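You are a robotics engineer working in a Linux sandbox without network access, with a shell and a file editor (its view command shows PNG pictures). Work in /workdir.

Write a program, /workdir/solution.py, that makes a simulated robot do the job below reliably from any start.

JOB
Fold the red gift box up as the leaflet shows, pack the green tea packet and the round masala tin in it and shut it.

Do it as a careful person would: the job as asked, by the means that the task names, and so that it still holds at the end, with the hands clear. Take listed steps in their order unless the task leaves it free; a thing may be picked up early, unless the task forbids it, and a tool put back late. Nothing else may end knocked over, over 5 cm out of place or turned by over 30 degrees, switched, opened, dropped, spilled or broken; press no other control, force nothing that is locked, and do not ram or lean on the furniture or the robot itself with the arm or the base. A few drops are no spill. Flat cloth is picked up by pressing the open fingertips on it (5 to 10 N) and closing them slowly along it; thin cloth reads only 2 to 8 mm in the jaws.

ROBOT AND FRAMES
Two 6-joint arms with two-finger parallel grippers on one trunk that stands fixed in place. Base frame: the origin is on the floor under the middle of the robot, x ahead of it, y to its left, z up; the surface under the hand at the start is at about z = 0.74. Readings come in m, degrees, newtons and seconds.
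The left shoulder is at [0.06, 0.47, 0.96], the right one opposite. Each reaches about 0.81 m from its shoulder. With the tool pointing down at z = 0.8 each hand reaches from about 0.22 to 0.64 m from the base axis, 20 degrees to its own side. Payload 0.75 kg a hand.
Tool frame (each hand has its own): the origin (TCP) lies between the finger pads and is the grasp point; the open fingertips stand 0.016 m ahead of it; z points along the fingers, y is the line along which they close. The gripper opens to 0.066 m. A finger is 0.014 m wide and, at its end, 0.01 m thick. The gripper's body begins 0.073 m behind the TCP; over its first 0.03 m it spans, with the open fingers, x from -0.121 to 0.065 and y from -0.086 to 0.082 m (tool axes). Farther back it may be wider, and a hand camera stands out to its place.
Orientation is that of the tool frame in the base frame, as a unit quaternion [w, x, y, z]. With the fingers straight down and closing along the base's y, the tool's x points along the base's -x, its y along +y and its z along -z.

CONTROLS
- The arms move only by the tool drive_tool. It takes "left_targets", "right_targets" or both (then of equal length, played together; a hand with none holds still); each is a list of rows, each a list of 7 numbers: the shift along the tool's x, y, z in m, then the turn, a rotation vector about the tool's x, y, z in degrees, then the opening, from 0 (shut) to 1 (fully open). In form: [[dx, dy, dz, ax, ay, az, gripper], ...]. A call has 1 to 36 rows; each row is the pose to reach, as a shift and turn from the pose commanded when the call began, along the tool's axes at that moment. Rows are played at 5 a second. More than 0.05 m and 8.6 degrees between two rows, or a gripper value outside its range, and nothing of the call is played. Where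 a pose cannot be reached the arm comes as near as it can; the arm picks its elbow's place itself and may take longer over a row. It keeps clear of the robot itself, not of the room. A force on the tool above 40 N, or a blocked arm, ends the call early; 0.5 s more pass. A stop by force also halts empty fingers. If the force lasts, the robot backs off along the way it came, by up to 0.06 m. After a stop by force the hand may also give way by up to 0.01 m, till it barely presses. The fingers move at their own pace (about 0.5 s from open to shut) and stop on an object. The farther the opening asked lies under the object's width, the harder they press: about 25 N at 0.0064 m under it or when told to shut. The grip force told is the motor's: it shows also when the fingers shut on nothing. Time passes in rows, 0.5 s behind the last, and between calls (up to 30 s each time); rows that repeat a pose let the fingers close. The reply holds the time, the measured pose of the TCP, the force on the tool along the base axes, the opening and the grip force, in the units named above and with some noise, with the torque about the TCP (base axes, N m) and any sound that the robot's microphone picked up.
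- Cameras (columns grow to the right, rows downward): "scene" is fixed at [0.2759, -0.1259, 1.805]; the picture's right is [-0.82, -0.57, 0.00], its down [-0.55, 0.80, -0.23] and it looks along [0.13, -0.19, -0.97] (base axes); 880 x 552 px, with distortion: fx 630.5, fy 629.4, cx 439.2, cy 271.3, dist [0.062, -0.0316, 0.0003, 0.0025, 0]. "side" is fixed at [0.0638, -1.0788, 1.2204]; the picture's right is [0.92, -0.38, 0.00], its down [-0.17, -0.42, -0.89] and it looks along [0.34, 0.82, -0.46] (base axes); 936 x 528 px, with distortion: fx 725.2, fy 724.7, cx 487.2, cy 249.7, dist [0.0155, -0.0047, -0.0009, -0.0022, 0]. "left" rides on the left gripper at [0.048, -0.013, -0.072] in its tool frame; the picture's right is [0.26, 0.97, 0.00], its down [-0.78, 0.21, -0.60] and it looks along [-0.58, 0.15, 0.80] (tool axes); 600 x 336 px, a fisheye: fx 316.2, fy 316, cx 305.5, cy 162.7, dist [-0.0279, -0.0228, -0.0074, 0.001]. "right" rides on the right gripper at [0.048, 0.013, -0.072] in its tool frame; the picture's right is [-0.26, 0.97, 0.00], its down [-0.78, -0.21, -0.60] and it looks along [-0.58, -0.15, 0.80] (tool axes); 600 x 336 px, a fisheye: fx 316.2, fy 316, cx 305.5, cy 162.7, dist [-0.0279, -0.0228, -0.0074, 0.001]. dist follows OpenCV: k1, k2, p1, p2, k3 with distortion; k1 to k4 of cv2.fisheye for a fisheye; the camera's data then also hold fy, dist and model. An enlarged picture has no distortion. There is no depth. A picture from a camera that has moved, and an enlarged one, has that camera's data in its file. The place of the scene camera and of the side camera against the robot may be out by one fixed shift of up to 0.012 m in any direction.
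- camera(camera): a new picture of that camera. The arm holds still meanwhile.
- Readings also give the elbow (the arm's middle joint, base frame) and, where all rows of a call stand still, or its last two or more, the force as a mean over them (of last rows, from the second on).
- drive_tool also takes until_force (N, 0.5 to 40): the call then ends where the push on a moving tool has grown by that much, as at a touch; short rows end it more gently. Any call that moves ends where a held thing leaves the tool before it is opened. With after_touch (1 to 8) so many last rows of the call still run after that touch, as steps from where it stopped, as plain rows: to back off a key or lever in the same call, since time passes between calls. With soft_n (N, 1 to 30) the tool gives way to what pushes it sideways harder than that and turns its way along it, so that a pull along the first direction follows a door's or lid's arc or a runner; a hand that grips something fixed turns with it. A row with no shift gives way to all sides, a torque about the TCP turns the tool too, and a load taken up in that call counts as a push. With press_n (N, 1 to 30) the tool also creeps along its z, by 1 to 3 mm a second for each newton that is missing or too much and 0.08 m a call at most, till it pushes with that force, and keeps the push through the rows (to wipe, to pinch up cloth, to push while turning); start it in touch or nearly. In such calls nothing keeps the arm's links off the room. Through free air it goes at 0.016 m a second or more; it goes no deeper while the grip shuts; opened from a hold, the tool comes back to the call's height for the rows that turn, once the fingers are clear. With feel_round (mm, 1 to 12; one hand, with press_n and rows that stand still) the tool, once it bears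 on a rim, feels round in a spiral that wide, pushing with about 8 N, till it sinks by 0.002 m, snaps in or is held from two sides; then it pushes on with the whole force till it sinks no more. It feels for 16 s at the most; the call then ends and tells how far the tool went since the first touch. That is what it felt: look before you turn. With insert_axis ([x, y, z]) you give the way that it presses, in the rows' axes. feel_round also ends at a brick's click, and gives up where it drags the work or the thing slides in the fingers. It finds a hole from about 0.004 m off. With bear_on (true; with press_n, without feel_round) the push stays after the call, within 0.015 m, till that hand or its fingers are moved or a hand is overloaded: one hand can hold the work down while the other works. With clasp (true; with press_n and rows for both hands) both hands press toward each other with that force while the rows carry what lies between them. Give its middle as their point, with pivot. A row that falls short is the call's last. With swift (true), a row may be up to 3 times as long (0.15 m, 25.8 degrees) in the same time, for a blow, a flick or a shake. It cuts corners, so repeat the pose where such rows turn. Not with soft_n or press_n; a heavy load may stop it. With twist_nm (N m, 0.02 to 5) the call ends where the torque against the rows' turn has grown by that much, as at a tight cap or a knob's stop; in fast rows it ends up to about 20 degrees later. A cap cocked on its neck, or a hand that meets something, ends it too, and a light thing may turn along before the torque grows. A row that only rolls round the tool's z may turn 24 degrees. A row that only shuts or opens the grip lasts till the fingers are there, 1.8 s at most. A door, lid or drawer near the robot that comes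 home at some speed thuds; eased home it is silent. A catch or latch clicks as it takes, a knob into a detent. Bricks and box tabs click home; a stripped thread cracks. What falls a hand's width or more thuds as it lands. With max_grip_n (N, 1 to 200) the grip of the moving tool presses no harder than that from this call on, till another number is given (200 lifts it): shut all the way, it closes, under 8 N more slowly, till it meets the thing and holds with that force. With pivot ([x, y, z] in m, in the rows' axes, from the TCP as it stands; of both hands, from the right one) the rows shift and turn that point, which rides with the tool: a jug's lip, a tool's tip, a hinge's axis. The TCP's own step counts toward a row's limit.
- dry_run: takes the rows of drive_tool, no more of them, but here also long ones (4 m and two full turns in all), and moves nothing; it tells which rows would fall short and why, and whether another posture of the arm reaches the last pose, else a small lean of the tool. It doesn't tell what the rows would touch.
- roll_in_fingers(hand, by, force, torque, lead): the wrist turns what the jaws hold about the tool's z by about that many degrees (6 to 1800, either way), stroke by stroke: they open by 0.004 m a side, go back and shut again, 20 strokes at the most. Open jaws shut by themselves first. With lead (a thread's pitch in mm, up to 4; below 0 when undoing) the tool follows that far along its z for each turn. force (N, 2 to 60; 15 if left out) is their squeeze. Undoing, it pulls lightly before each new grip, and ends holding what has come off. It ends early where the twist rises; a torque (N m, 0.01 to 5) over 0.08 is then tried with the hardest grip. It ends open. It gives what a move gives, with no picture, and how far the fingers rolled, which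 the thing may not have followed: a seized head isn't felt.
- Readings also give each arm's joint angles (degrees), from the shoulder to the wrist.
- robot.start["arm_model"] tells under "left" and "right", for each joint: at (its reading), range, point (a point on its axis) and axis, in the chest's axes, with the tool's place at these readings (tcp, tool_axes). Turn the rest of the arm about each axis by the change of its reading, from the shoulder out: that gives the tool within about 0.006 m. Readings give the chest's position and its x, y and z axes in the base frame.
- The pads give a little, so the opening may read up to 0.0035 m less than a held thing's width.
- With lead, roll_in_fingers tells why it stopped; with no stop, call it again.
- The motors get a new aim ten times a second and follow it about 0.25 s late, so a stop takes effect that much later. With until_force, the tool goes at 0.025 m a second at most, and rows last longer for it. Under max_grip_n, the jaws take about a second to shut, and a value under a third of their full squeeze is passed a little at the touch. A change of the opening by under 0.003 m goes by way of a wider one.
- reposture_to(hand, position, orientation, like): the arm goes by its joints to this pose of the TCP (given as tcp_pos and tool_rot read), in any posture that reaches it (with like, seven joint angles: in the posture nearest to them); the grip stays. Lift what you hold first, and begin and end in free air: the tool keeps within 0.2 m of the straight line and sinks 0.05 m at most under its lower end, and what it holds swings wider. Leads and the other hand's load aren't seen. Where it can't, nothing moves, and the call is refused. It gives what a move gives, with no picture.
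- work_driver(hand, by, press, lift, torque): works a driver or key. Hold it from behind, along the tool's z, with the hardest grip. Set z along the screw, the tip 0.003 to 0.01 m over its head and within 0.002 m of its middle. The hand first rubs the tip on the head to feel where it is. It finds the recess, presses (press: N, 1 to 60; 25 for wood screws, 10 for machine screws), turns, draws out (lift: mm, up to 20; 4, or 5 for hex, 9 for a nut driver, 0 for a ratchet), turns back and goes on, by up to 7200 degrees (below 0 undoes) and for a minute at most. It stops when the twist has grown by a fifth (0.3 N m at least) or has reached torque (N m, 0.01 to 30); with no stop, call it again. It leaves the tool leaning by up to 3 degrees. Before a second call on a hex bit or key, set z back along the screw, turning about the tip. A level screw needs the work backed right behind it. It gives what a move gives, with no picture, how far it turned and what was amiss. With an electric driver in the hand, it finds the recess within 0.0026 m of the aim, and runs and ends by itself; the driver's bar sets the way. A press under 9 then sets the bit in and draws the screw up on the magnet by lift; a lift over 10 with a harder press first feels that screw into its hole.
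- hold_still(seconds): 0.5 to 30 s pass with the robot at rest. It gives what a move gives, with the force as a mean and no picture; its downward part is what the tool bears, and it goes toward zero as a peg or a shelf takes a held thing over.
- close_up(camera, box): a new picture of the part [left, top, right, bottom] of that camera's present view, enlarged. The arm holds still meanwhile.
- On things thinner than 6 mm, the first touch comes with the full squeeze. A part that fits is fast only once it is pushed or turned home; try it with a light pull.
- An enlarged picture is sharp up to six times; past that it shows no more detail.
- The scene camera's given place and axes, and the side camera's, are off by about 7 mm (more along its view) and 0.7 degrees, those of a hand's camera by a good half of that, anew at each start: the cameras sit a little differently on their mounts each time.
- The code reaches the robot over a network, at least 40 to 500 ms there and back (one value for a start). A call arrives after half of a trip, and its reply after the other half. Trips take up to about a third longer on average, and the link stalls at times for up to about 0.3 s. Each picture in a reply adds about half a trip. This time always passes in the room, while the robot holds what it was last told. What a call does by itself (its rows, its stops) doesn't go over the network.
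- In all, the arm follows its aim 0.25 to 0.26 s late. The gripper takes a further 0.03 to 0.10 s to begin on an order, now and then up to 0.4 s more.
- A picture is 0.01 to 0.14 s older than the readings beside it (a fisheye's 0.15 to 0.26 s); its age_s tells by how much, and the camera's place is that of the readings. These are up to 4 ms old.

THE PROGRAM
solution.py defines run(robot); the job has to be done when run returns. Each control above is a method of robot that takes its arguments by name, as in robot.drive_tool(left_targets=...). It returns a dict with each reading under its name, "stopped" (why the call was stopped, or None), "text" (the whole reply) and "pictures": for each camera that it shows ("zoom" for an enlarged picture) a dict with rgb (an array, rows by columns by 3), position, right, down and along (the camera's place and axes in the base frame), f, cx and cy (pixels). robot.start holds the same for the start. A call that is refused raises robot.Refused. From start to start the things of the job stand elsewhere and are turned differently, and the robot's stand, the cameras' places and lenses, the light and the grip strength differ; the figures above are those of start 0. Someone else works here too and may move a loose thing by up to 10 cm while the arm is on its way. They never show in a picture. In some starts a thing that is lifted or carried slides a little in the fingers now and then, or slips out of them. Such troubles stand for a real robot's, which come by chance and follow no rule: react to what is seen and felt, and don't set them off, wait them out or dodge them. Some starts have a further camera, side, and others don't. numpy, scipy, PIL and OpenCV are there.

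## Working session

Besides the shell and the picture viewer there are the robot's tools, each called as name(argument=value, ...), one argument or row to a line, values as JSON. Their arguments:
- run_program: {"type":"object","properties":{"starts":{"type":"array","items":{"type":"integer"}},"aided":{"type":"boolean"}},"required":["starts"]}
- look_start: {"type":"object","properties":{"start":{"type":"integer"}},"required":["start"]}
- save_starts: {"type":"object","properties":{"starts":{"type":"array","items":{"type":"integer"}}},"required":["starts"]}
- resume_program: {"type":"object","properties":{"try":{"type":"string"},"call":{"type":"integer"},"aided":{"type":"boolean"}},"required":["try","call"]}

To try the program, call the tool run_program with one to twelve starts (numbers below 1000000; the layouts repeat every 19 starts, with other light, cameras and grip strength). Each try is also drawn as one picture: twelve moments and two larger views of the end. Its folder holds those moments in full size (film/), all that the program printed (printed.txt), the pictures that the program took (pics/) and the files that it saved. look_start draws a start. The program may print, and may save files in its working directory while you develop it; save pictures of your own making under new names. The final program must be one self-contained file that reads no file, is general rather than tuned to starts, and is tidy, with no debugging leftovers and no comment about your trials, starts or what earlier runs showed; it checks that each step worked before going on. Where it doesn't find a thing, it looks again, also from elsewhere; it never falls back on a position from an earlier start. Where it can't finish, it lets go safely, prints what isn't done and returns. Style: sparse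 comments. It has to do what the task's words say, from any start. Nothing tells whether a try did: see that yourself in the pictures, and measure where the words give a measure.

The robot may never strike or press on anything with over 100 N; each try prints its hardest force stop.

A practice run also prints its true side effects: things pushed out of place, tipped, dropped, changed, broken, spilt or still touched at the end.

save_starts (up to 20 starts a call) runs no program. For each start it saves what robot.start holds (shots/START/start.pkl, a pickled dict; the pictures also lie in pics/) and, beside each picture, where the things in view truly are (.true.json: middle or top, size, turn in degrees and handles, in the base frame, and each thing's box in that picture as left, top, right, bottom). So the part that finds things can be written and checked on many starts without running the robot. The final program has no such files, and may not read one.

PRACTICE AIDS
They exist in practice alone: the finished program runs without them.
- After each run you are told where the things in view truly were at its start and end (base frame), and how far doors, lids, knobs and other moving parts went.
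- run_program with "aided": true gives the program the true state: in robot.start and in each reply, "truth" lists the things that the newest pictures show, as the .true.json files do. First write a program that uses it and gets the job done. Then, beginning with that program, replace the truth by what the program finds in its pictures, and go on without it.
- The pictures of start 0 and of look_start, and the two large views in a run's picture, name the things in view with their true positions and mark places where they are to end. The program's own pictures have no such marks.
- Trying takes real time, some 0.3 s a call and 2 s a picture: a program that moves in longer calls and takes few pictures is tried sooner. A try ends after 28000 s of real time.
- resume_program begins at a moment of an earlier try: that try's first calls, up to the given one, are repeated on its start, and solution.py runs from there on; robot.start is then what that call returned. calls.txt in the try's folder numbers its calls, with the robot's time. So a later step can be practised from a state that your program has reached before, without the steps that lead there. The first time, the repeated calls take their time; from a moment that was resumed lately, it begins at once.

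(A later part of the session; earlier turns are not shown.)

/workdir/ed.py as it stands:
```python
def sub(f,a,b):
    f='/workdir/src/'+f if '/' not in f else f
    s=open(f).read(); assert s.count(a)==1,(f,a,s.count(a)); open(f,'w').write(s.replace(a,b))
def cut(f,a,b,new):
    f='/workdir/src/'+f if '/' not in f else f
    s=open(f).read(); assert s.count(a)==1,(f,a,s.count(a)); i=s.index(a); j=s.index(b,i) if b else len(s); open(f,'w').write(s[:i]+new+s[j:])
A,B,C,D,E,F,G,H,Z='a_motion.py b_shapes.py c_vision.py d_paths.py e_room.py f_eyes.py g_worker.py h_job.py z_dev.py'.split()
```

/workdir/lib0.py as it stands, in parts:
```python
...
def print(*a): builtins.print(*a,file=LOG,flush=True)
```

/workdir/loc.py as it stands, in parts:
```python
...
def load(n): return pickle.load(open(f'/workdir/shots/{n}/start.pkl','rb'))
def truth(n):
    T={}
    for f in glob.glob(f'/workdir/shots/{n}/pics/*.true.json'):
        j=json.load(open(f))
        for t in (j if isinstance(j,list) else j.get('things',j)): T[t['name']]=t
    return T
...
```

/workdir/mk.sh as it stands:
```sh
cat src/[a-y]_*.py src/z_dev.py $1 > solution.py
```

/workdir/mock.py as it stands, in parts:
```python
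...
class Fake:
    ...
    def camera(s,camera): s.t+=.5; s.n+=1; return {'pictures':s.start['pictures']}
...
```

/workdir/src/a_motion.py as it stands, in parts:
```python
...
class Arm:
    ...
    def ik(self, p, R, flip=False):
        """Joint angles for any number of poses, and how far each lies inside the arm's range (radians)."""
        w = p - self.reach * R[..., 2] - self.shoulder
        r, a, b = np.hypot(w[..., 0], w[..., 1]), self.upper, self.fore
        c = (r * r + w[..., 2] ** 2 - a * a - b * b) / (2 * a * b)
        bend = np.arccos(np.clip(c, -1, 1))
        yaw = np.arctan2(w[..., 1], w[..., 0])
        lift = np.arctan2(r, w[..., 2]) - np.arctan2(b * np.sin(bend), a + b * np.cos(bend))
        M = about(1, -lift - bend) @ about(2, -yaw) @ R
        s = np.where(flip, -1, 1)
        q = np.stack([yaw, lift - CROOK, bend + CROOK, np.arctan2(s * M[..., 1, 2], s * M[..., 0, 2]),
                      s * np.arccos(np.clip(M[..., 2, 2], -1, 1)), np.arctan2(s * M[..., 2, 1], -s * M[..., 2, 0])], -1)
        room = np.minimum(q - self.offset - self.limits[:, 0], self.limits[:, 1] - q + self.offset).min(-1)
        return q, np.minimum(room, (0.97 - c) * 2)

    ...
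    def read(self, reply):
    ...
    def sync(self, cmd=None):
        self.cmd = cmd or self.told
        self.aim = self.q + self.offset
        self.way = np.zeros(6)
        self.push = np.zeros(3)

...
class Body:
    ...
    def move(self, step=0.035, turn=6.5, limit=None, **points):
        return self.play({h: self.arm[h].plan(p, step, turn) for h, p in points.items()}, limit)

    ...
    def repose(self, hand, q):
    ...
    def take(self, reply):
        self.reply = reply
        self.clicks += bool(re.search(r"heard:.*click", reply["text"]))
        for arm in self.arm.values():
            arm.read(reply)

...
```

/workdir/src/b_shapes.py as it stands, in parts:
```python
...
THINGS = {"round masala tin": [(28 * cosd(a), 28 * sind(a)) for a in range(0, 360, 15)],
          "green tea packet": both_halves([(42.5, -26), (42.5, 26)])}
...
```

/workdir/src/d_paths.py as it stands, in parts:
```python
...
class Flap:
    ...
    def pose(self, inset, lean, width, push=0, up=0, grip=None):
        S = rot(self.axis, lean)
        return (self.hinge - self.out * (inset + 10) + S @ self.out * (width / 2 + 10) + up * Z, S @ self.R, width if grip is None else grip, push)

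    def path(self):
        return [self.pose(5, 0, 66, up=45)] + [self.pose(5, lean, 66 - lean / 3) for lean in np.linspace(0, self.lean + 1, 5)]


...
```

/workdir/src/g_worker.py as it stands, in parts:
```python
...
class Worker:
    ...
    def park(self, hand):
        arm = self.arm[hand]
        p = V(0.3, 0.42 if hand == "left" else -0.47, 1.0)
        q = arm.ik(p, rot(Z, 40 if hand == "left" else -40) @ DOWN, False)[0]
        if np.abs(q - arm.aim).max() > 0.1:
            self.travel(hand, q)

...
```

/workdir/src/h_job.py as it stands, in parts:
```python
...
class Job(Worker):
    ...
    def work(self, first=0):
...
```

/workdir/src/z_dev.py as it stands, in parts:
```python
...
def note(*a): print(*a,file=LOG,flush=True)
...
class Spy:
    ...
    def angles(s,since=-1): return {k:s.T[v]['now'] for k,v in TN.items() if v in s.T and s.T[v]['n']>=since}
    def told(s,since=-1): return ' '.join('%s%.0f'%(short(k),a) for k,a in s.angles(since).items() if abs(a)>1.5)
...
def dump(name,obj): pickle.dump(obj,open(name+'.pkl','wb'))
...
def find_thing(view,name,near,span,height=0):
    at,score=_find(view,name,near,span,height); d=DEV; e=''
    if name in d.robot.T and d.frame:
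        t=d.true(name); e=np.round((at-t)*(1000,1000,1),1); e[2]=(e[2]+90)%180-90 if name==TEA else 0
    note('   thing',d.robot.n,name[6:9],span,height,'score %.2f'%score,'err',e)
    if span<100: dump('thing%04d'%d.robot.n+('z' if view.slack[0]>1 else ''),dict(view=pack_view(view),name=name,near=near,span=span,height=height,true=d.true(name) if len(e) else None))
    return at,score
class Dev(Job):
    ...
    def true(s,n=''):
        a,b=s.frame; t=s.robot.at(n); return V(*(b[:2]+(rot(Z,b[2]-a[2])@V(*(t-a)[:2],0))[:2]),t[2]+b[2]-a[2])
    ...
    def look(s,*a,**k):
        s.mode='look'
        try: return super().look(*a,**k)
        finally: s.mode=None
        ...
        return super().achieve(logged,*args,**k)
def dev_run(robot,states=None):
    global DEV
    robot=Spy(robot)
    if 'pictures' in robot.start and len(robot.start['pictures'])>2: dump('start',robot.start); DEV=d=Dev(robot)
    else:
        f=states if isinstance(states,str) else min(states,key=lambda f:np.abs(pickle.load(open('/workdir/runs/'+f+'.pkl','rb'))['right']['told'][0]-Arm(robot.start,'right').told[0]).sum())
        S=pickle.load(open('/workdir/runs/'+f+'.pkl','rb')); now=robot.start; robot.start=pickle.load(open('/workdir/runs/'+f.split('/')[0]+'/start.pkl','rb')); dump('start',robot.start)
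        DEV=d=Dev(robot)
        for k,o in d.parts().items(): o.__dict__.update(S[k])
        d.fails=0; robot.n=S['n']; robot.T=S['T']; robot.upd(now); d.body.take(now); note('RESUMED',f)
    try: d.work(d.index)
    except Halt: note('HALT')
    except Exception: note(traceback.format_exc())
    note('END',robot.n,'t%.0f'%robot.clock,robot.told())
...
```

```bash
cd /workdir; python3 - <<'EOF'
from ed import *
sub(Z,"def dev_run(robot,states=None):","def dev_run(robot,states=None,shift=0):")
sub(Z,"d.fails=0; robot.n=S['n'];","d.index+=shift; d.fails=0; robot.n=S['n'];")
s=open('src/z_dev.py').read()+'''def graft(robot,run,calib,index,prep=None):
    """Goes on from a moment of an old try, with the angles taken from the truth."""
    global DEV
    robot=Spy(robot); now=robot.start; robot.start=pickle.load(open('/workdir/runs/'+run+'/start.pkl','rb')); dump('start',robot.start)
    S=pickle.load(open('/workdir/calib/%d.pkl'%calib,'rb')); DEV=d=Dev(robot); note('GRAFT')
    d.eyes.__dict__.update(S['eyes']); d.room.board=S['room']['board']; d.calibrated=S['job']['calibrated']; d.frame=S['job'].get('frame')
    d.body.take(now)
    try:
        for h,arm in d.arm.items(): arm.offset=S[h]['offset']; arm.sync(); arm.grip=arm.width
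        for h,arm in d.arm.items():
            p,R=arm.pose(); d.body.move(step=.01,**{h:[(p+.07*Z,R)]})
        for h,arm in d.arm.items(): d.body.repose(h,arm.aim)
        for c in ('scene','left','right'): robot.camera(camera=c)
        d.at=d.true(); d.angles=robot.angles(); note(d.at,robot.told())
        d.park('left'); d.park('right')
        for name in THINGS: d.find_thing(name)
        d.look(); d.work(index)
    except Halt: note('HALT')
    except Exception: note(traceback.format_exc())
    note('END',robot.n,'t%.0f'%robot.clock,robot.told())
'''
open('src/z_dev.py','w').write(s)
EOF
cat > e62.py <<'EOF'
def run(robot):
    global STOP_AFTER
    if robot.start['left_tcp_pos'][2] < 0.87: graft(robot,'078_start16',16,14)
    else:
        STOP_AFTER=13; dev_run(robot,'078_start10/state0431',1)
EOF
sh mk.sh e62.py; grep -n "^ *373\b" runs/053_start16/calls.txt; tail -5 runs/053_start16/calls.txt; grep -n "^ *431\b" runs/078_start10/calls.txt; cat mockA.txt mockB.txt | cut -c1-220; python3 -c "
from loc import *
S=pickle.load(open('runs/078_start10/state0431.pkl','rb')); print(S['left']['told'][0], S['job']['holding'].keys())"
```

```text
373:373 606.6 s close_up
389 633.7 s hold_still
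390 633.9 s close_up
391 637.9 s drive_tool
392 638.1 s close_up
393 638.4 s close_up
431:431 724.6 s camera
LAYOUT 0
   get_ready right sim 83 cpu 6  15 views
   clear_place sim 77 cpu 12  pick('right', 330, 15, 0) down[ 0.138 -0.761 60. ] pick('right', 0, 15, 0) down[ 0.244 -0.654 210. ]
   get_ready left sim 50 cpu 4  11 views
   make_handle sim 32 cpu 1  L
   raise_wall front sim 78 cpu 5  [r[100. -89.] [ 0.405 -0.16 -60. ]] L L
   raise_wall back sim 101 cpu 7  [r[ 28. -59.] [ 0.36 -0.2 -105. ]] L L L
Stopped: end. Not done: creasing a side, a back ear, a front ear, the left side wall, the right side wall, packing the tin, making room for the tea, packing the tea, the left wing, the right wing, the tuck flap, shutting
  total sim 428 calls 137 cpu 35
LAYOUT 1
   get_ready right sim 67 cpu 5  15 views
   clear_place sim 0 cpu 0 
   get_ready left sim 42 cpu 3  11 views
   make_handle sim 28 cpu 1  L
   raise_wall front sim 72 cpu 5  [r[100. -89.] [ 0.375 -0.14 -60. ]] L L
   raise_wall back sim 99 cpu 7  [r[ 28. -59.] [ 0.33 -0.16 -105. ]] L L L
Stopped: end. Not done: creasing a side, a back ear, a front ear, the left side wall, the right side wall, packing the tin, making room for the tea, packing the tea, the left wing, the right wing, the tuck flap, shutting
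  total sim 313 calls 100 cpu 21
LAYOUT 2
   get_ready right sim 74 cpu 6  15 views
   clear_place sim 0 cpu 0 
   get_ready left sim 52 cpu 4  11 views
   make_handle sim 30 cpu 1  L
   raise_wall front sim 97 cpu 5  [r[100. 89.] [ 0.36 -0.14 -52.5 ]] L L L
   raise_wall back sim 69 cpu 5  [r[ 28. -59.] [ 0.33 -0.16 -105. ]] L L
Stopped: end. Not done: creasing a side, a back ear, a front ear, the left side wall, the right side wall, packing the tin, making room for the tea, packing the tea, the left wing, the right wing, the tuck flap, shutting
  total sim 328 calls 105 cpu 21
LAYOUT 3
   get_ready right sim 79 cpu 5  15 views
   clear_place sim 0 cpu 0 
   get_ready left sim 53 cpu 3  11 views
   make_handle sim 29 cpu 1  L
   raise_wall front sim 64 cpu 4  [r[100. -89.] [ 0.375 -0.14 -60. ]] L L
   raise_wall back sim 100 cpu 6  [r[ 28. -59.] [ 0.33 -0.16 -105. ]] L L L
Stopped: end. Not done: creasing a side, a back ear, a front ear, the left side wall, the right side wall, packing the tin, making room for the tea, packing the tea, the left wing, the right wing, the tuck flap, shutting
  total sim 331 calls 104 cpu 20
LAYOUT 4
   get_ready right sim 72 cpu 6  15 views
   clear_place sim 0 cpu 0 
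   get_ready left sim 47 cpu 4  11 views
   make_handle sim 59 cpu 3  [r[ 0. 20.] [ 0.375 -0.1 -139. ]] L L
   raise_wall front sim 100 cpu 9  [r[100. 89.] [ 0.375 -0.14 -60. ]] L L L
   raise_wall back sim 68 cpu 5  [r[ 28. -59.] [ 0.33 -0.16 -105. ]] L L
Stopped: end. Not done: creasing a side, a back ear, a front ear, the left side wall, the right side wall, packing the tin, making room for the tea, packing the tea, the left wing, the right wing, the tuck flap, shutting
  total sim 353 calls 109 cpu 28
LAYOUT 5
   get_ready right sim 74 cpu 5  15 views
   clear_place sim 0 cpu 0 
   get_ready left sim 50 cpu 4  11 views
   make_handle sim 29 cpu 1  L
   raise_wall front sim 108 cpu 9  [r[100. 89.] [ 0.36 -0.14 -52.5 ]] L L L
   raise_wall back sim 68 cpu 5  [r[ 28. -59.] [ 0.33 -0.16 -105. ]] L L
Stopped: end. Not done: creasing a side, a back ear, a front ear, the left side wall, the right side wall, packing the tin, making room for the tea, packing the tea, the left wing, the right wing, the tuck flap, shutting
  total sim 336 calls 108 cpu 25
LAYOUT 6
   get_ready right sim 72 cpu 6  15 views
   clear_place sim 0 cpu 0 
   get_ready left sim 48 cpu 3  11 views
   make_handle sim 30 cpu 1  L
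   raise_wall front sim 68 cpu 5  [r[-100. -89.] [ 0.405 -0.26 60. ]] L L
   raise_wall back sim 106 cpu 6  [r[-28. -59.] [ 0.33 -0.16 255. ]] L L L
Stopped: end. Not done: creasing a side, a back ear, a front ear, the left side wall, the right side wall, packing the tin, making room for the tea, packing the tea, the left wing, the right wing, the tuck flap, shutting
  total sim 329 calls 104 cpu 21
LAYOUT 7
   get_ready right sim 81 cpu 6  15 views
   clear_place sim 0 cpu 0 
   get_ready left sim 50 cpu 4  11 views
   make_handle sim 53 cpu 3  [r[ 0. 20.] [ 0.36 -0.08 -141. ]] L L
   raise_wall front sim 106 cpu 7  [r[100. 89.] [ 0.36 -0.14 -52.5 ]] L L L
   raise_wall back sim 68 cpu 3  [r[ 28. -59.] [ 0.33 -0.16 -105. ]] L L
Stopped: end. Not done: creasing a side, a back ear, a front ear, the left side wall, the right side wall, packing the tin, making room for the tea, packing the tea, the left wing, the right wing, the tuck flap, shutting
  total sim 365 calls 114 cpu 23
LAYOUT 8
   get_ready right sim 77 cpu 5  15 views
   clear_place sim 0 cpu 0 
   get_ready left sim 52 cpu 5  11 views
   make_handle sim 30 cpu 1  L
   raise_wall front sim 64 cpu 3  [r[100. -89.] [ 0.36 -0.14 -52.5 ]] L L
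   raise_wall back sim 100 cpu 6  [r[ 28. -59.] [ 0.33 -0.16 -105. ]] L L L
Stopped: end. Not done: creasing a side, a back ear, a front ear, the left side wall, the right side wall, packing the tin, making room for the tea, packing the tea, the left wing, the right wing, the tuck flap, shutting
  total sim 329 calls 103 cpu 21
LAYOUT 9
   get_ready right sim 74 cpu 5  15 views
   clear_place sim 0 cpu 0 
   get_ready left sim 51 cpu 4  11 views
   make_handle sim 30 cpu 1  L
   raise_wall front sim 98 cpu 5  [r[100. 89.] [ 0.36 -0.14 -52.5 ]] L L L
   raise_wall back sim 68 cpu 5  [r[ 28. -59.] [ 0.33 -0.16 -105. ]] L L
Stopped: end. Not done: creasing a side, a back ear, a front ear, the left side wall, the right side wall, packing the tin, making room for the tea, packing the tea, the left wing, the right wing, the tuck flap, shutting
  total sim 327 calls 104 cpu 21
LAYOUT 10
   get_ready right sim 74 cpu 6  15 views
   clear_place sim 44 cpu 3  pick('left', 330, 15, 0) down[0.456 0.114 0. ]
   get_ready left sim 53 cpu 4  11 views
   make_handle sim 101 cpu 3 
 TROUBLE the right hand can't reach [ 0.427 -0.222 0.767] ['make_handle', 'lift_ear', 'lift_flap', 'move', 'plan'] L
 TROUBLE the right hand can't reach [ 0.427 -0.222 0.767] ['make_handle', 'lift_ear', 'lift_flap', 'move', 'plan'] L
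 TROUBLE the right hand can't reach [ 0.427 -0.222 0.767] ['make_handle', 'lift_ear', 'lift_flap', 'move', 'plan'] L
 TROUBLE the right hand can't reach [ 0.427 -0.222 0.767] ['make_handle', 'lift_ear', 'lift_flap', 'move', 'plan']
Stopped: the right hand can't reach [ 0.427 -0.222  0.767]. Not done: lifting an ear, the front wall, the back wall, creasing a side, a back ear, a front ear, the left side wall, the right side wall, packing the tin, mak
  total sim 278 calls 104 cpu 16
LAYOUT 11
   get_ready right sim 77 cpu 6  15 views
   clear_place sim 0 cpu 0 
   get_ready left sim 43 cpu 3  11 views
   make_handle sim 30 cpu 1  L
   raise_wall front sim 64 cpu 3  [r[100. -89.] [ 0.36 -0.14 -52.5 ]] L L
   raise_wall back sim 99 cpu 6  [r[ 28. -59.] [ 0.33 -0.16 -105. ]] L L L
Stopped: end. Not done: creasing a side, a back ear, a front ear, the left side wall, the right side wall, packing the tin, making room for the tea, packing the tea, the left wing, the right wing, the tuck flap, shutting
  total sim 321 calls 104 cpu 21
LAYOUT 12
   get_ready right sim 78 cpu 4  15 views
   clear_place sim 0 cpu 0 
   get_ready left sim 44 cpu 3  11 views
   make_handle sim 30 cpu 1  L
   raise_wall front sim 65 cpu 4  [r[100. -89.] [ 0.375 -0.14 -60. ]] L L
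   raise_wall back sim 100 cpu 7  [r[ 28. -59.] [ 0.33 -0.16 -105. ]] L L L
Stopped: end. Not done: creasing a side, a back ear, a front ear, the left side wall, the right side wall, packing the tin, making room for the tea, packing the tea, the left wing, the right wing, the tuck flap, shutting
  total sim 322 calls 102 cpu 20
LAYOUT 13
   get_ready right sim 76 cpu 6  15 views
   clear_place sim 86 cpu 10  pick('right', 300, 15, 0) down[ 0.09 -0.762 90. ] pick('right', 180, 15, 0) down[ 0.262 -0.637 30. ]
   get_ready left sim 47 cpu 2  11 views
   make_handle sim 32 cpu 1  L
   raise_wall front sim 79 cpu 4  [r[100. -89.] [ 0.405 -0.16 -60. ]] L L
   raise_wall back sim 100 cpu 7  [r[ 28. -59.] [ 0.36 -0.2 -105. ]] L L L
Stopped: end. Not done: creasing a side, a back ear, a front ear, the left side wall, the right side wall, packing the tin, making room for the tea, packing the tea, the left wing, the right wing, the tuck flap, shutting
  total sim 427 calls 139 cpu 31
LAYOUT 14
   get_ready right sim 75 cpu 6  15 views
   clear_place sim 0 cpu 0 
   get_ready left sim 53 cpu 4  11 views
   make_handle sim 27 cpu 1  L
   raise_wall front sim 66 cpu 5  [r[100. -89.] [ 0.375 -0.14 -60. ]] L L
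   raise_wall back sim 99 cpu 7  [r[ 28. -59.] [ 0.33 -0.16 -105. ]] L L L
Stopped: end. Not done: creasing a side, a back ear, a front ear, the left side wall, the right side wall, packing the tin, making room for the tea, packing the tea, the left wing, the right wing, the tuck flap, shutting
  total sim 326 calls 104 cpu 23
LAYOUT 15
   get_ready right sim 74 cpu 6  15 views
   clear_place sim 0 cpu 0 
   get_ready left sim 52 cpu 4  11 views
   make_handle sim 30 cpu 1  L
   raise_wall front sim 108 cpu 7  [r[100. 89.] [ 0.39 -0.16 300. ]] L L L
   raise_wall back sim 68 cpu 5  [r[-28. -59.] [ 0.345 -0.18 255. ]] L L
Stopped: end. Not done: creasing a side, a back ear, a front ear, the left side wall, the right side wall, packing the tin, making room for the tea, packing the tea, the left wing, the right wing, the tuck flap, shutting
  total sim 338 calls 108 cpu 23
LAYOUT 16
   get_ready right sim 71 cpu 5  15 views
   clear_place sim 0 cpu 0 
   get_ready left sim 45 cpu 3  11 views
   make_handle sim 29 cpu 1  L
   raise_wall front sim 64 cpu 4  [r[100. -89.] [ 0.375 -0.14 -60. ]] L L
   raise_wall back sim 100 cpu 6  [r[ 28. -59.] [ 0.33 -0.16 -105. ]] L L L
Stopped: end. Not done: creasing a side, a back ear, a front ear, the left side wall, the right side wall, packing the tin, making room for the tea, packing the tea, the left wing, the right wing, the tuck flap, shutting
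  total sim 314 calls 99 cpu 20
LAYOUT 17
   get_ready right sim 70 cpu 5  15 views
   clear_place sim 0 cpu 0 
   get_ready left sim 46 cpu 4  11 views
   make_handle sim 31 cpu 1  L
   raise_wall front sim 66 cpu 4  [r[100. -89.] [ 0.375 -0.14 -60. ]] L L
   raise_wall back sim 100 cpu 7  [r[ 28. -59.] [ 0.33 -0.16 -105. ]] L L L
Stopped: end. Not done: creasing a side, a back ear, a front ear, the left side wall, the right side wall, packing the tin, making room for the tea, packing the tea, the left wing, the right wing, the tuck flap, shutting
  total sim 319 calls 100 cpu 21
LAYOUT 18
   get_ready right sim 78 cpu 5  15 views
   clear_place sim 0 cpu 0 
   get_ready left sim 48 cpu 4  11 views
   make_handle sim 27 cpu 1  L
   raise_wall front sim 65 cpu 4  [r[100. -89.] [ 0.375 -0.14 -60. ]] L L
   raise_wall back sim 99 cpu 5  [r[ 28. -59.] [ 0.33 -0.16 -105. ]] L L L
Stopped: end. Not done: creasing a side, a back ear, a front ear, the left side wall, the right side wall, packing the tin, making room for the tea, packing the tea, the left wing, the right wing, the tuck flap, shutting
  total sim 323 calls 101 cpu 19
[ 0.403 -0.026  0.755] dict_keys(['left'])
```

```bash
cd /workdir; python3 - <<'EOF'
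from ed import *
sub(A,"(0.97 - c) * 2)","(0.97 - c) * 1.2)")
sub(D,"for lean in np.linspace(0, self.lean + 1, 5)]","for lean in np.linspace(0, self.lean + 1, 5)] + [self.pose(12, self.lean, 54)]")
EOF
sed -i "s/if robot.start\['left_tcp_pos'\]\[2\] < 0.87/if 0.79 < robot.start['left_tcp_pos'][2] < 0.87/" e62.py; sh mk.sh e62.py; OMP_NUM_THREADS=1 UPTO=crease_side python3 mock.py -v 10 | cut -c1-200
```

```text
LAYOUT 10
   get_ready right sim 74 cpu 7  15 views
   clear_place sim 44 cpu 4  pick('left', 330, 15, 0) down[0.456 0.114 0. ]
   get_ready left sim 53 cpu 4  11 views
   make_handle sim 101 cpu 3 
 TROUBLE the right hand can't reach [ 0.427 -0.222 0.767] ['make_handle', 'lift_ear', 'lift_flap', 'move', 'plan'] L
 TROUBLE the right hand can't reach [ 0.427 -0.222 0.767] ['make_handle', 'lift_ear', 'lift_flap', 'move', 'plan'] L
 TROUBLE the right hand can't reach [ 0.427 -0.222 0.767] ['make_handle', 'lift_ear', 'lift_flap', 'move', 'plan'] L
 TROUBLE the right hand can't reach [ 0.427 -0.222 0.767] ['make_handle', 'lift_ear', 'lift_flap', 'move', 'plan']
Stopped: the right hand can't reach [ 0.427 -0.222  0.767]. Not done: lifting an ear, the front wall, the back wall, creasing a side, a back ear, a front ear, the left side wall, the right side wall, 
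  total sim 277 calls 103 cpu 18
```

resume_program(
  try="053_start16",
  call=373,
  aided=true,
)

```text
start 16: the program ran to its end; ended at 1145 s after 274 calls; force stops 1, the hardest at 40 N; side effects: none; picture: runs/079_start16/film.png
truly, at the start (base frame, m): red gift box middle [0.384, -0.132, 0.747], turned -90.0 degrees; green tea packet middle [0.448, 0.246, 0.754], turned 20.0 degrees; red gift box inside top [0.388, -0.132, 0.748], turned -90.0 degrees; round masala tin middle [0.346, 0.259, 0.754], turned 31.0 degrees; red gift box front wall middle [0.299, -0.132, 0.747], turned to 0.0 degrees (shut 90.0, open 0.0); red gift box right front ear middle [0.301, -0.24, 0.747], turned to -0.0 degrees (shut 90.0, open 0.0); red gift box left front ear middle [0.301, -0.024, 0.747], turned to -0.0 degrees (shut 90.0, open 0.0); red gift box left inner wall middle [0.384, 0.045, 0.747], turned to -0.0 degrees (shut 90.0, open 0.0); red gift box right outer wall middle [0.384, -0.247, 0.747], turned to 0.0 degrees (shut 90.0, open 0.0); red gift box left outer wall middle [0.384, -0.017, 0.747], turned to 0.0 degrees (shut 90.0, open 0.0); grey work board middle [0.457, -0.132, 0.743], turned -90.0 degrees; red gift box back wall middle [0.469, -0.132, 0.747], turned to -0.0 degrees (shut 90.0, open 0.0); red gift box left wall top middle [0.384, 0.014, 0.747], turned to -0.0 degrees (shut 90.0, open 0.0); red gift box right wall top middle [0.384, -0.278, 0.747], turned to -0.0 degrees (shut 90.0, open 0.0); red gift box right back ear middle [0.467, -0.24, 0.747], turned to 0.0 degrees (shut 90.0, open 0.0); red gift box left back ear middle [0.467, -0.024, 0.747], turned to 0.0 degrees (shut 90.0, open 0.0)
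truly, at the end (base frame, m): red gift box middle [0.461, -0.141, 0.747], turned -91.0 degrees; green tea packet middle [0.454, -0.118, 0.756], turned 180.0 degrees; red gift box inside top [0.465, -0.141, 0.748], turned -91.0 degrees; round masala tin middle [0.44, -0.184, 0.756], turned -151.0 degrees; red gift box right wall top middle [0.46, -0.224, 0.805], turned to 96.0 degrees (shut 90.0, open 0.0); red gift box right lid wing middle [0.455, -0.217, 0.793], turned to 93.1 degrees (shut 90.0, open 0.0); red gift box right front ear middle [0.428, -0.224, 0.775], turned to 89.5 degrees (shut 90.0, open 0.0); red gift box right outer wall middle [0.46, -0.227, 0.776], turned to 89.6 degrees (shut 90.0, open 0.0); red gift box right inner wall middle [0.46, -0.221, 0.776], turned to 83.2 degrees (shut 90.0, open 0.0); red gift box tuck flap middle [0.407, -0.14, 0.798], turned to 98.5 degrees (shut 90.0, open 0.0); red gift box lid middle [0.462, -0.141, 0.814], turned to 79.2 degrees (shut 90.0, open 0.0); red gift box right back ear middle [0.49, -0.225, 0.774], turned to 89.5 degrees (shut 90.0, open 0.0); red gift box front wall middle [0.404, -0.14, 0.776], turned to 89.3 degrees (shut 90.0, open 0.0); red gift box back wall middle [0.516, -0.141, 0.776], turned to 91.1 degrees (shut 90.0, open 0.0); grey work board middle [0.458, -0.131, 0.743], turned -90.0 degrees; red gift box left wall top middle [0.462, -0.057, 0.805], turned to 96.8 degrees (shut 90.0, open 0.0)
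truly, parts that move: red gift box front wall turns from 90 (shut) to 0 (open) degrees: 0 at the start, 0 to 149 on the way, 89.3 at the end; red gift box right front ear turns from 90 (shut) to 0 (open) degrees: -0 at the start, -18 to 135 on the way, 89.5 at the end; red gift box left front ear turns from 90 (shut) to 0 (open) degrees: -0 at the start, -18 to 151.5 on the way, 89.5 at the end; red gift box left inner wall turns from 90 (shut) to 0 (open) degrees: -0 at the start, -0 to 107.9 on the way, 82.8 at the end; red gift box right outer wall turns from 90 (shut) to 0 (open) degrees: 0 at the start, -0.2 to 90.8 on the way, 89.6 at the end; red gift box left outer wall turns from 90 (shut) to 0 (open) degrees: 0 at the start, -1.4 to 91 on the way, 89.3 at the end; red gift box back wall turns from 90 (shut) to 0 (open) degrees: -0 at the start, -0.1 to 145.6 on the way, 91.1 at the end; red gift box left wall top turns from 90 (shut) to 0 (open) degrees: -0 at the start, -0.6 to 99 on the way, 96.8 at the end
```

resume_program(
  try="078_start10",
  call=431,
  aided=true,
)

```text
start 10: the program ran to its end; ended at 770 s after 34 calls; force stops 2, the hardest at 40 N; side effects: none; picture: runs/080_start10/film.png
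truly, at the start (base frame, m): red gift box middle [0.303, -0.187, 0.747], turned -158.0 degrees; green tea packet middle [0.579, 0.129, 0.754], turned 48.0 degrees; red gift box inside top [0.305, -0.191, 0.748], turned -158.0 degrees; round masala tin middle [0.47, 0.064, 0.754], turned -68.0 degrees; grey work board middle [0.371, -0.204, 0.743], turned -135.0 degrees; red gift box left outer wall middle [0.41, -0.144, 0.747], turned to 0.0 degrees (shut 90.0, open 0.0); red gift box back wall middle [0.335, -0.266, 0.747], turned to -0.0 degrees (shut 90.0, open 0.0); red gift box left back ear middle [0.435, -0.224, 0.747], turned to 0.0 degrees (shut 90.0, open 0.0); red gift box left wall top middle [0.439, -0.133, 0.747], turned to -0.0 degrees (shut 90.0, open 0.0); red gift box left inner wall middle [0.468, -0.121, 0.747], turned to -0.0 degrees (shut 90.0, open 0.0); red gift box left front ear middle [0.372, -0.07, 0.747], turned to -0.0 degrees (shut 90.0, open 0.0); red gift box front wall middle [0.272, -0.109, 0.747], turned to 0.0 degrees (shut 90.0, open 0.0); red gift box left lid wing middle [0.459, -0.308, 0.747], turned to 0.0 degrees (shut 90.0, open 0.0); red gift box lid middle [0.367, -0.344, 0.747], turned to -0.0 degrees (shut 90.0, open 0.0); red gift box right back ear middle [0.234, -0.305, 0.747], turned to 0.0 degrees (shut 90.0, open 0.0); red gift box right outer wall middle [0.197, -0.23, 0.747], turned to 0.0 degrees (shut 90.0, open 0.0)
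truly, at the end (base frame, m): red gift box middle [0.239, -0.175, 0.747], turned 130.0 degrees; green tea packet middle [0.58, 0.131, 0.754], turned 48.0 degrees; red gift box inside top [0.236, -0.178, 0.748], turned 130.0 degrees; round masala tin middle [0.459, 0.118, 0.754], turned -68.0 degrees; red gift box left wall top middle [0.333, -0.287, 0.747], turned to 1.2 degrees (shut 90.0, open 0.0); red gift box left inner wall middle [0.353, -0.311, 0.747], turned to -0.5 degrees (shut 90.0, open 0.0); red gift box left outer wall middle [0.313, -0.263, 0.747], turned to -0.0 degrees (shut 90.0, open 0.0); red gift box left front ear middle [0.372, -0.204, 0.749], turned to 5.0 degrees (shut 90.0, open 0.0); grey work board middle [0.372, -0.202, 0.743], turned -135.0 degrees; red gift box left back ear middle [0.245, -0.312, 0.747], turned to 0.1 degrees (shut 90.0, open 0.0); red gift box front wall middle [0.303, -0.121, 0.747], turned to 0.0 degrees (shut 90.0, open 0.0); red gift box back wall middle [0.174, -0.23, 0.747], turned to -0.0 degrees (shut 90.0, open 0.0); red gift box left lid wing middle [0.173, -0.361, 0.747], turned to 0.1 degrees (shut 90.0, open 0.0); red gift box lid middle [0.11, -0.285, 0.747], turned to 0.0 degrees (shut 90.0, open 0.0); red gift box right outer wall middle [0.164, -0.088, 0.747], turned to -0.1 degrees (shut 90.0, open 0.0); red gift box right front ear middle [0.233, -0.039, 0.747], turned to 0.1 degrees (shut 90.0, open 0.0)
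truly, parts that move: red gift box left outer wall turns from 90 (shut) to 0 (open) degrees: 0 at the start, -0.1 to 0.2 on the way, -0 at the end; red gift box back wall turns from 90 (shut) to 0 (open) degrees: -0 at the start, -0.2 to -0 on the way, -0 at the end; red gift box left back ear turns from 90 (shut) to 0 (open) degrees: 0 at the start, 0 to 0.1 on the way, 0.1 at the end; red gift box left wall top turns from 90 (shut) to 0 (open) degrees: -0 at the start, -0.9 to 1.3 on the way, 1.2 at the end; red gift box left inner wall turns from 90 (shut) to 0 (open) degrees: -0 at the start, -0.5 to 1 on the way, -0.5 at the end; red gift box left front ear turns from 90 (shut) to 0 (open) degrees: -0 at the start, -0.2 to 5.7 on the way, 5 at the end; red gift box front wall turns from 90 (shut) to 0 (open) degrees: 0 at the start, 0 to 0.5 on the way, 0 at the end; red gift box left lid wing turns from 90 (shut) to 0 (open) degrees: 0 at the start, 0 to 0.1 on the way, 0.1 at the end
```

```bash
cd /workdir; cat runs/079_start16/log.txt | cut -c1-220; head -20 runs/080_start10/log.txt | cut -c1-200; grep -v glance runs/078_start10/log.txt | head -40 | cut -c1-200
```

```text
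GRAFT
[ 0.41  -0.122 93.331] f87 b85 fe+90 be+90 o+90 r+97 i+83 fe-90 be-90 o-90 r-90 i-90
   thing 12 mas 480 0 score 0.79 err [0.7 1.7 0. ]
   thing 13 mas 24 0 score 0.96 err [0.9 0.5 0. ]
   thing 15 tea 480 0 score 0.64 err [ 1.4  0.8 -0.1]
   thing 16 tea 24 0 score 1.00 err [-0.5  0.3  0.9]
   look 21 t646 364/440 e 0.6 -0.4 0.1  | f87 b85 fe+90 be+90 o+90 r+97 i+83 fe-90 be-90 o-90 r-90 i-90
STEP 14 pack round masala tin call 21 t646
   thing 22 mas 120 0 score 0.79 err [1.1 2.  0. ]
   thing 22 tea 120 0 score 0.65 err [ 1.   0.4 -0.1]
  slide 22 right [-28. -57.  38.] 0 [ 0.411 -0.122 93.422] [  0.345   0.02  120.   ]
   glance 26 t654 248/280 e 0.6 -0.1 0.1  
   look 35 t671 562/618 e 1.7 1.4 -0.4  | f87 b85 fe+90 be+90 o+90 r+97 i+83 fe-90 be-90 o-90 r-90 i-90
  slid off by [-0.6  0.1 -0. ]
   thing 40 mas 42 0 score 0.91 err [-4.1  1.5  0. ]
   glance 48 t694 205/254 e 3.0 0.9 -0.5  
  TEXT 49 heard: thud
  TROUBLE 50 the round masala tin is not in the hand ['pack', 'check_load']
   look 57 t707 411/477 e 1.8 0.8 -0.4  | f87 b85 fe+90 be+90 o+90 r+97 i+83 fe-90 be-90 o-90 r-90 i-90
STEP 14 pack round masala tin call 57 t707
   thing 61 mas 480 0 score 0.50 err [ 0.3 -0.2  0. ]
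   thing 62 mas 24 0 score 0.82 err [-0.2 -0.7  0. ]
STEP 14 pack round masala tin call 62 t718
STEP 15 make_room call 62 t718
   glance 66 t724 271/327 e 2.4 0.4 -0.5  
   look 75 t739 419/461 e 0.7 2.3 -0.5  | f87 b85 fe+90 be+90 o+90 r+97 i+83 fe-90 be-90 o-90 r-90 i-90
   thing 75 mas 54 2 score 0.62 err [-0.1  0.   0. ]
   thing 75 mas 54 2 score 0.39 err [-3.4 -1.3  0. ]
STEP 15 make_room call 75 t739
STEP 16 pack green tea packet call 75 t739
   thing 78 tea 42 0 score 0.68 err [-2.1  2.6  0.8]
   glance 89 t760 269/291 e 1.8 1.0 -0.5  
  TROUBLE 91 the green tea packet is not in the hand ['pack', 'check_load']
   look 95 t768 307/349 e 0.8 0.3 -0.6  | f87 b85 fe+90 be+90 o+90 r+97 i+83 fe-90 be-90 o-90 r-90 i-90
STEP 16 pack green tea packet call 95 t768
   thing 99 tea 480 0 score 0.56 err [-0.1 -1.6  0.8]
   thing 100 tea 24 0 score 0.79 err [ 0.  -1.5 -0.2]
STEP 16 pack green tea packet call 100 t779
STEP 17 fold_wing -1 call 100 t779
   glance 105 t799 240/288 e 0.0 0.7 -0.4  
   glance 114 t815 252/281 e 1.0 -0.0 0.5  
   look 126 t849 411/452 e 0.8 1.5 -0.3  | f90 b86 fe+90 be+90 o+90 r+96 i+83 fe-90 be-90 w-93 o-90 r-90 i-90
STEP 17 fold_wing -1 call 126 t849
STEP 18 fold_wing 1 call 126 t849
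  slide 126 right [-28. -57.  38.] 0 [  0.348   0.018 120.002] [ 0.375  0.02  97.5  ]
   glance 132 t866 255/273 e 0.4 1.1 -0.2  
   look 141 t880 321/402 e 0.8 0.6 0.1 w-+43 FIXED | f85 b85 fe+89 be+90 o+90 r+96 i+83 fe-90 be-90 w-48 o-90 r-90 i-90
  slid off by [-53.1   3.  -12. ]
   glance 146 t892 162/172 e -0.2 0.4 0.0  
   glance 158 t912 267/288 e -2.4 0.8 0.2  
   look 171 t945 318/402 e -0.1 0.9 0.5  | f89 b86 fe+90 be+90 w+93 o+90 r+96 i+83 fe-90 be-90 w-48 o-90 r-89 i-90
STEP 18 fold_wing 1 call 171 t945
STEP 19 fold_tuck call 171 t945
  slide 173 right [-28. -57.  38.] 0 [ 0.322  0.022 84.789] [  0.39  -0.16 -90.  ]
   glance 178 t966 157/186 e -1.9 0.7 0.4  
   look 189 t990 473/584 e -0.2 -0.3 0.2  | f89 b86 fe+90 be+90 w+93 o+90 r+96 i+83 fe-90 be-90 w-48 o-90 r-89 i-90
  slid off by [-1.8 -8.3 -0.5]
   glance 193 t998 308/367 e -0.1 -1.1 0.1  
   look 205 t1022 585/663 e -0.6 -0.4 0.4 fe++3  | f89 b86 t50 fe+90 be+90 w+93 o+90 r+96 i+83 fe-90 be-90 w-48 o-90 r-89 i-90
STEP 19 fold_tuck call 205 t1022
STEP 20 shut_lid call 205 t1022
   glance 209 t1030 358/416 e -0.3 -1.0 0.4  
  STOP 219 stopped in row 15 (right hand): the force on the tool passed its limit at 40 N (the readings are from after th
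  TROUBLE 220 a hand was stopped ['shut_lid', 'go', 'move', 'play']
   look 224 t1049 20/217 NOHOLD e -18.2 45.3 -1.1 l+60 t-53 fe++3 r--7 FIXED | f89 b88 l25 t83 fe+90 be+90 w+93 o+90 r+96 i+83 fe-90 be-90 w-48 o-90 r-97 i-83
STEP 20 shut_lid call 224 t1049
  slide 224 right [ 28. -57.  38.] 0 [  0.309  -0.221 -95.669] [  0.405  -0.14  -90.   ]
   glance 228 t1060 188/278 e 1.4 -0.0 0.6 b-3 l+11 FIXED 
   look 239 t1080 640/720 e -1.2 0.3 -0.5  | f89 b88 l12 t83 fe+90 be+90 w+93 o+90 r+96 i+83 fe-90 be-90 w-48 o-90 r-97 i-83
  slid off by [ 14.5 -10.1   6.9]
   glance 243 t1088 270/305 e -1.0 -1.2 -0.4 i-+5  
   look 259 t1114 264/360 e 0.8 1.4 -0.2 l+16 t-12 w-+52 FIXED | f88 b90 l69 t102 fe+90 be+90 w+93 o+90 r+96 i+83 fe-90 be-90 w--4 o-89 r-97 i-83
STEP 20 shut_lid call 259 t1114
  slide 259 right [ 28. -57.  38.] 0 [  0.397  -0.155 -86.89 ] [  0.45  -0.14 -90.  ]
   glance 263 t1123 290/311 e 0.8 -0.4 -0.2  
   look 274 t1145 500/533 e -1.6 0.1 0.3  | f89 b91 l79 t98 fe+90 be+90 w+93 o+90 r+96 i+83 fe-90 be-90 w--4 o-89 r-97 i-83
  slid off by [13.4  4.6 -0.3]
  TROUBLE 274 the right hand doesn't reach the box ['shut_lid', 'on_lid', 'enter', 'reach']
HALT
END 274 t1145 f89 b91 l79 t98 fe+90 be+90 w+93 o+90 r+96 i+83 fe-90 be-90 w--4 o-89 r-97 i-83
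RESUMED 078_start10/state0431
STEP 9 crease_side -1 call 431 t716
   thing 435 tea 120 0 score 0.70 err [-1.  -2.2  0.4]
   thing 435 mas 120 0 score 0.66 err [ 0.5 -0.9  0. ]
  slide 435 right [ 28. -59.  38.] 0 [   0.374   -0.139 -106.158] [   0.39   -0.14 -277.5 ]
   glance 439 t733 12/394 NOHOLD e -51.3 -123.2 122.2 f+85 b+81 fe++89 be++83 fe--9 FIXED 
   look 449 t755 48/518 NOHOLD e -95.9 -107.5 -53.1 FIXED | fe-5
  slid off by [-147.8  -36.3   47.2]
   thing 450 tea 120 0 score 0.69 err [-0.9 -2.1  0.4]
   thing 450 mas 120 0 score 0.65 err [ 0.  -0.8  0. ]
  TROUBLE 450 there is no place on the board where the hands reach the box ['crease_side', 'to_side', 'bring', 'plan', 'plan_station']
   look 454 t761 245/492 NOHOLD e 0.6 0.3 0.2  | fe-5
STEP 9 crease_side -1 call 454 t761
   thing 455 tea 120 0 score 0.71 err [-0.8 -2.   0.4]
   thing 455 mas 120 0 score 0.65 err [ 0.8 -1.3  0. ]
  TROUBLE 455 there is no place on the board where the hands reach the box ['crease_side', 'to_side', 'bring', 'plan', 'plan_station']
   look 459 t764 247/497 NOHOLD e 0.3 0.1 0.2  | fe-5
STEP 9 crease_side -1 call 459 t764
   thing 460 tea 120 0 score 0.69 err [-0.6 -1.8  0.4]
   thing 460 mas 120 0 score 0.66 err [ 0.3 -1.2  0. ]
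WARM /workdir/calib/10.pkl
STEP 1 clear_place call 6 t8
   thing 8 mas 480 0 score 0.69 err [ 0.4 -1.   0. ]
   thing 9 mas 24 0 score 0.99 err [-0.1 -0.9  0. ]
   thing 11 tea 480 0 score 0.70 err [-0.9 -1.5 -0.6]
   thing 12 tea 24 0 score 1.00 err [-0.8 -0.  -0.6]
   thing 17 mas 42 0 score 1.00 err [-0.   1.2  0. ]
   thing 35 tea 120 0 score 0.69 err [-0.7 -1.2 -0.6]
   thing 35 mas 120 0 score 0.66 err [ 0.1 -1.7  0. ]
STEP 1 clear_place call 35 t60
STEP 2 get_ready left call 35 t60
STEP 3 raise_wall front call 35 t60
   thing 36 tea 120 0 score 0.68 err [-0.5 -1.7  0.4]
   thing 36 mas 120 0 score 0.66 err [ 0.3 -1.6  0. ]
  slide 36 right [0. 0. 3.] 0 [   0.307   -0.189 -158.268] [   0.3    -0.16 -270.  ]
   look 53 t94 41/415 NOHOLD e -12.6 14.0 -96.9 FIXED | 
  slid off by [-24.9 -21.4 108.7]
   thing 54 tea 120 0 score 0.69 err [-1.  -1.5 -0.6]
   thing 54 mas 120 0 score 0.65 err [-0.2 -1.5  0. ]
  slide 54 right [-125.    0.    3.] 0 [   0.275   -0.181 -161.27 ] [   0.3    -0.16 -270.  ]
   look 69 t126 48/472 NOHOLD e -7.1 -71.5 -66.2 FIXED | 
  slid off by [-76.9 -38.2  53.7]
   thing 70 tea 120 0 score 0.71 err [-0.9 -1.3 -0.6]
   thing 70 mas 120 0 score 0.65 err [-0.1 -2.   0. ]
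  slide 70 right [-125.    0.    3.] 0 [   0.223   -0.198 -216.27 ] [   0.3    -0.16 -270.  ]
   look 85 t158 43/450 NOHOLD e -22.2 -47.4 -51.4 FIXED | 
  slid off by [-84.  -44.2  38.7]
   look 109 t191 213/446 NOHOLD e 0.8 -0.0 -0.5 fe-+28 FIXED | 
STEP 3 raise_wall front call 109 t191
   look 132 t224 213/445 NOHOLD e 1.0 -0.3 -0.4 fe-+28 FIXED | 
STEP 3 raise_wall front call 132 t224
   look 157 t257 217/447 NOHOLD e 1.1 -0.3 -0.3 fe-+27 FIXED | 
STEP 3 raise_wall front call 157 t257
   look 177 t287 263/447 e 1.1 -0.5 -0.0  | fe-30
STEP 3 raise_wall front call 177 t287
   thing 178 tea 120 0 score 0.70 err [-0.8 -1.8  0.4]
   thing 178 mas 120 0 score 0.66 err [ 0.  -1.9  0. ]
  slide 178 right [-125.    0.    3.] 0 [   0.219   -0.201 -231.297] [   0.33   -0.12 -292.5 ]
  STOP 187 stopped in row 26 (right hand): the force on the tool passed its limit at 40 N (the readings are from after th
  TROUBLE 188 a hand was stopped ['raise_wall', 'bring', 'slide', 'slide', 'move']
```

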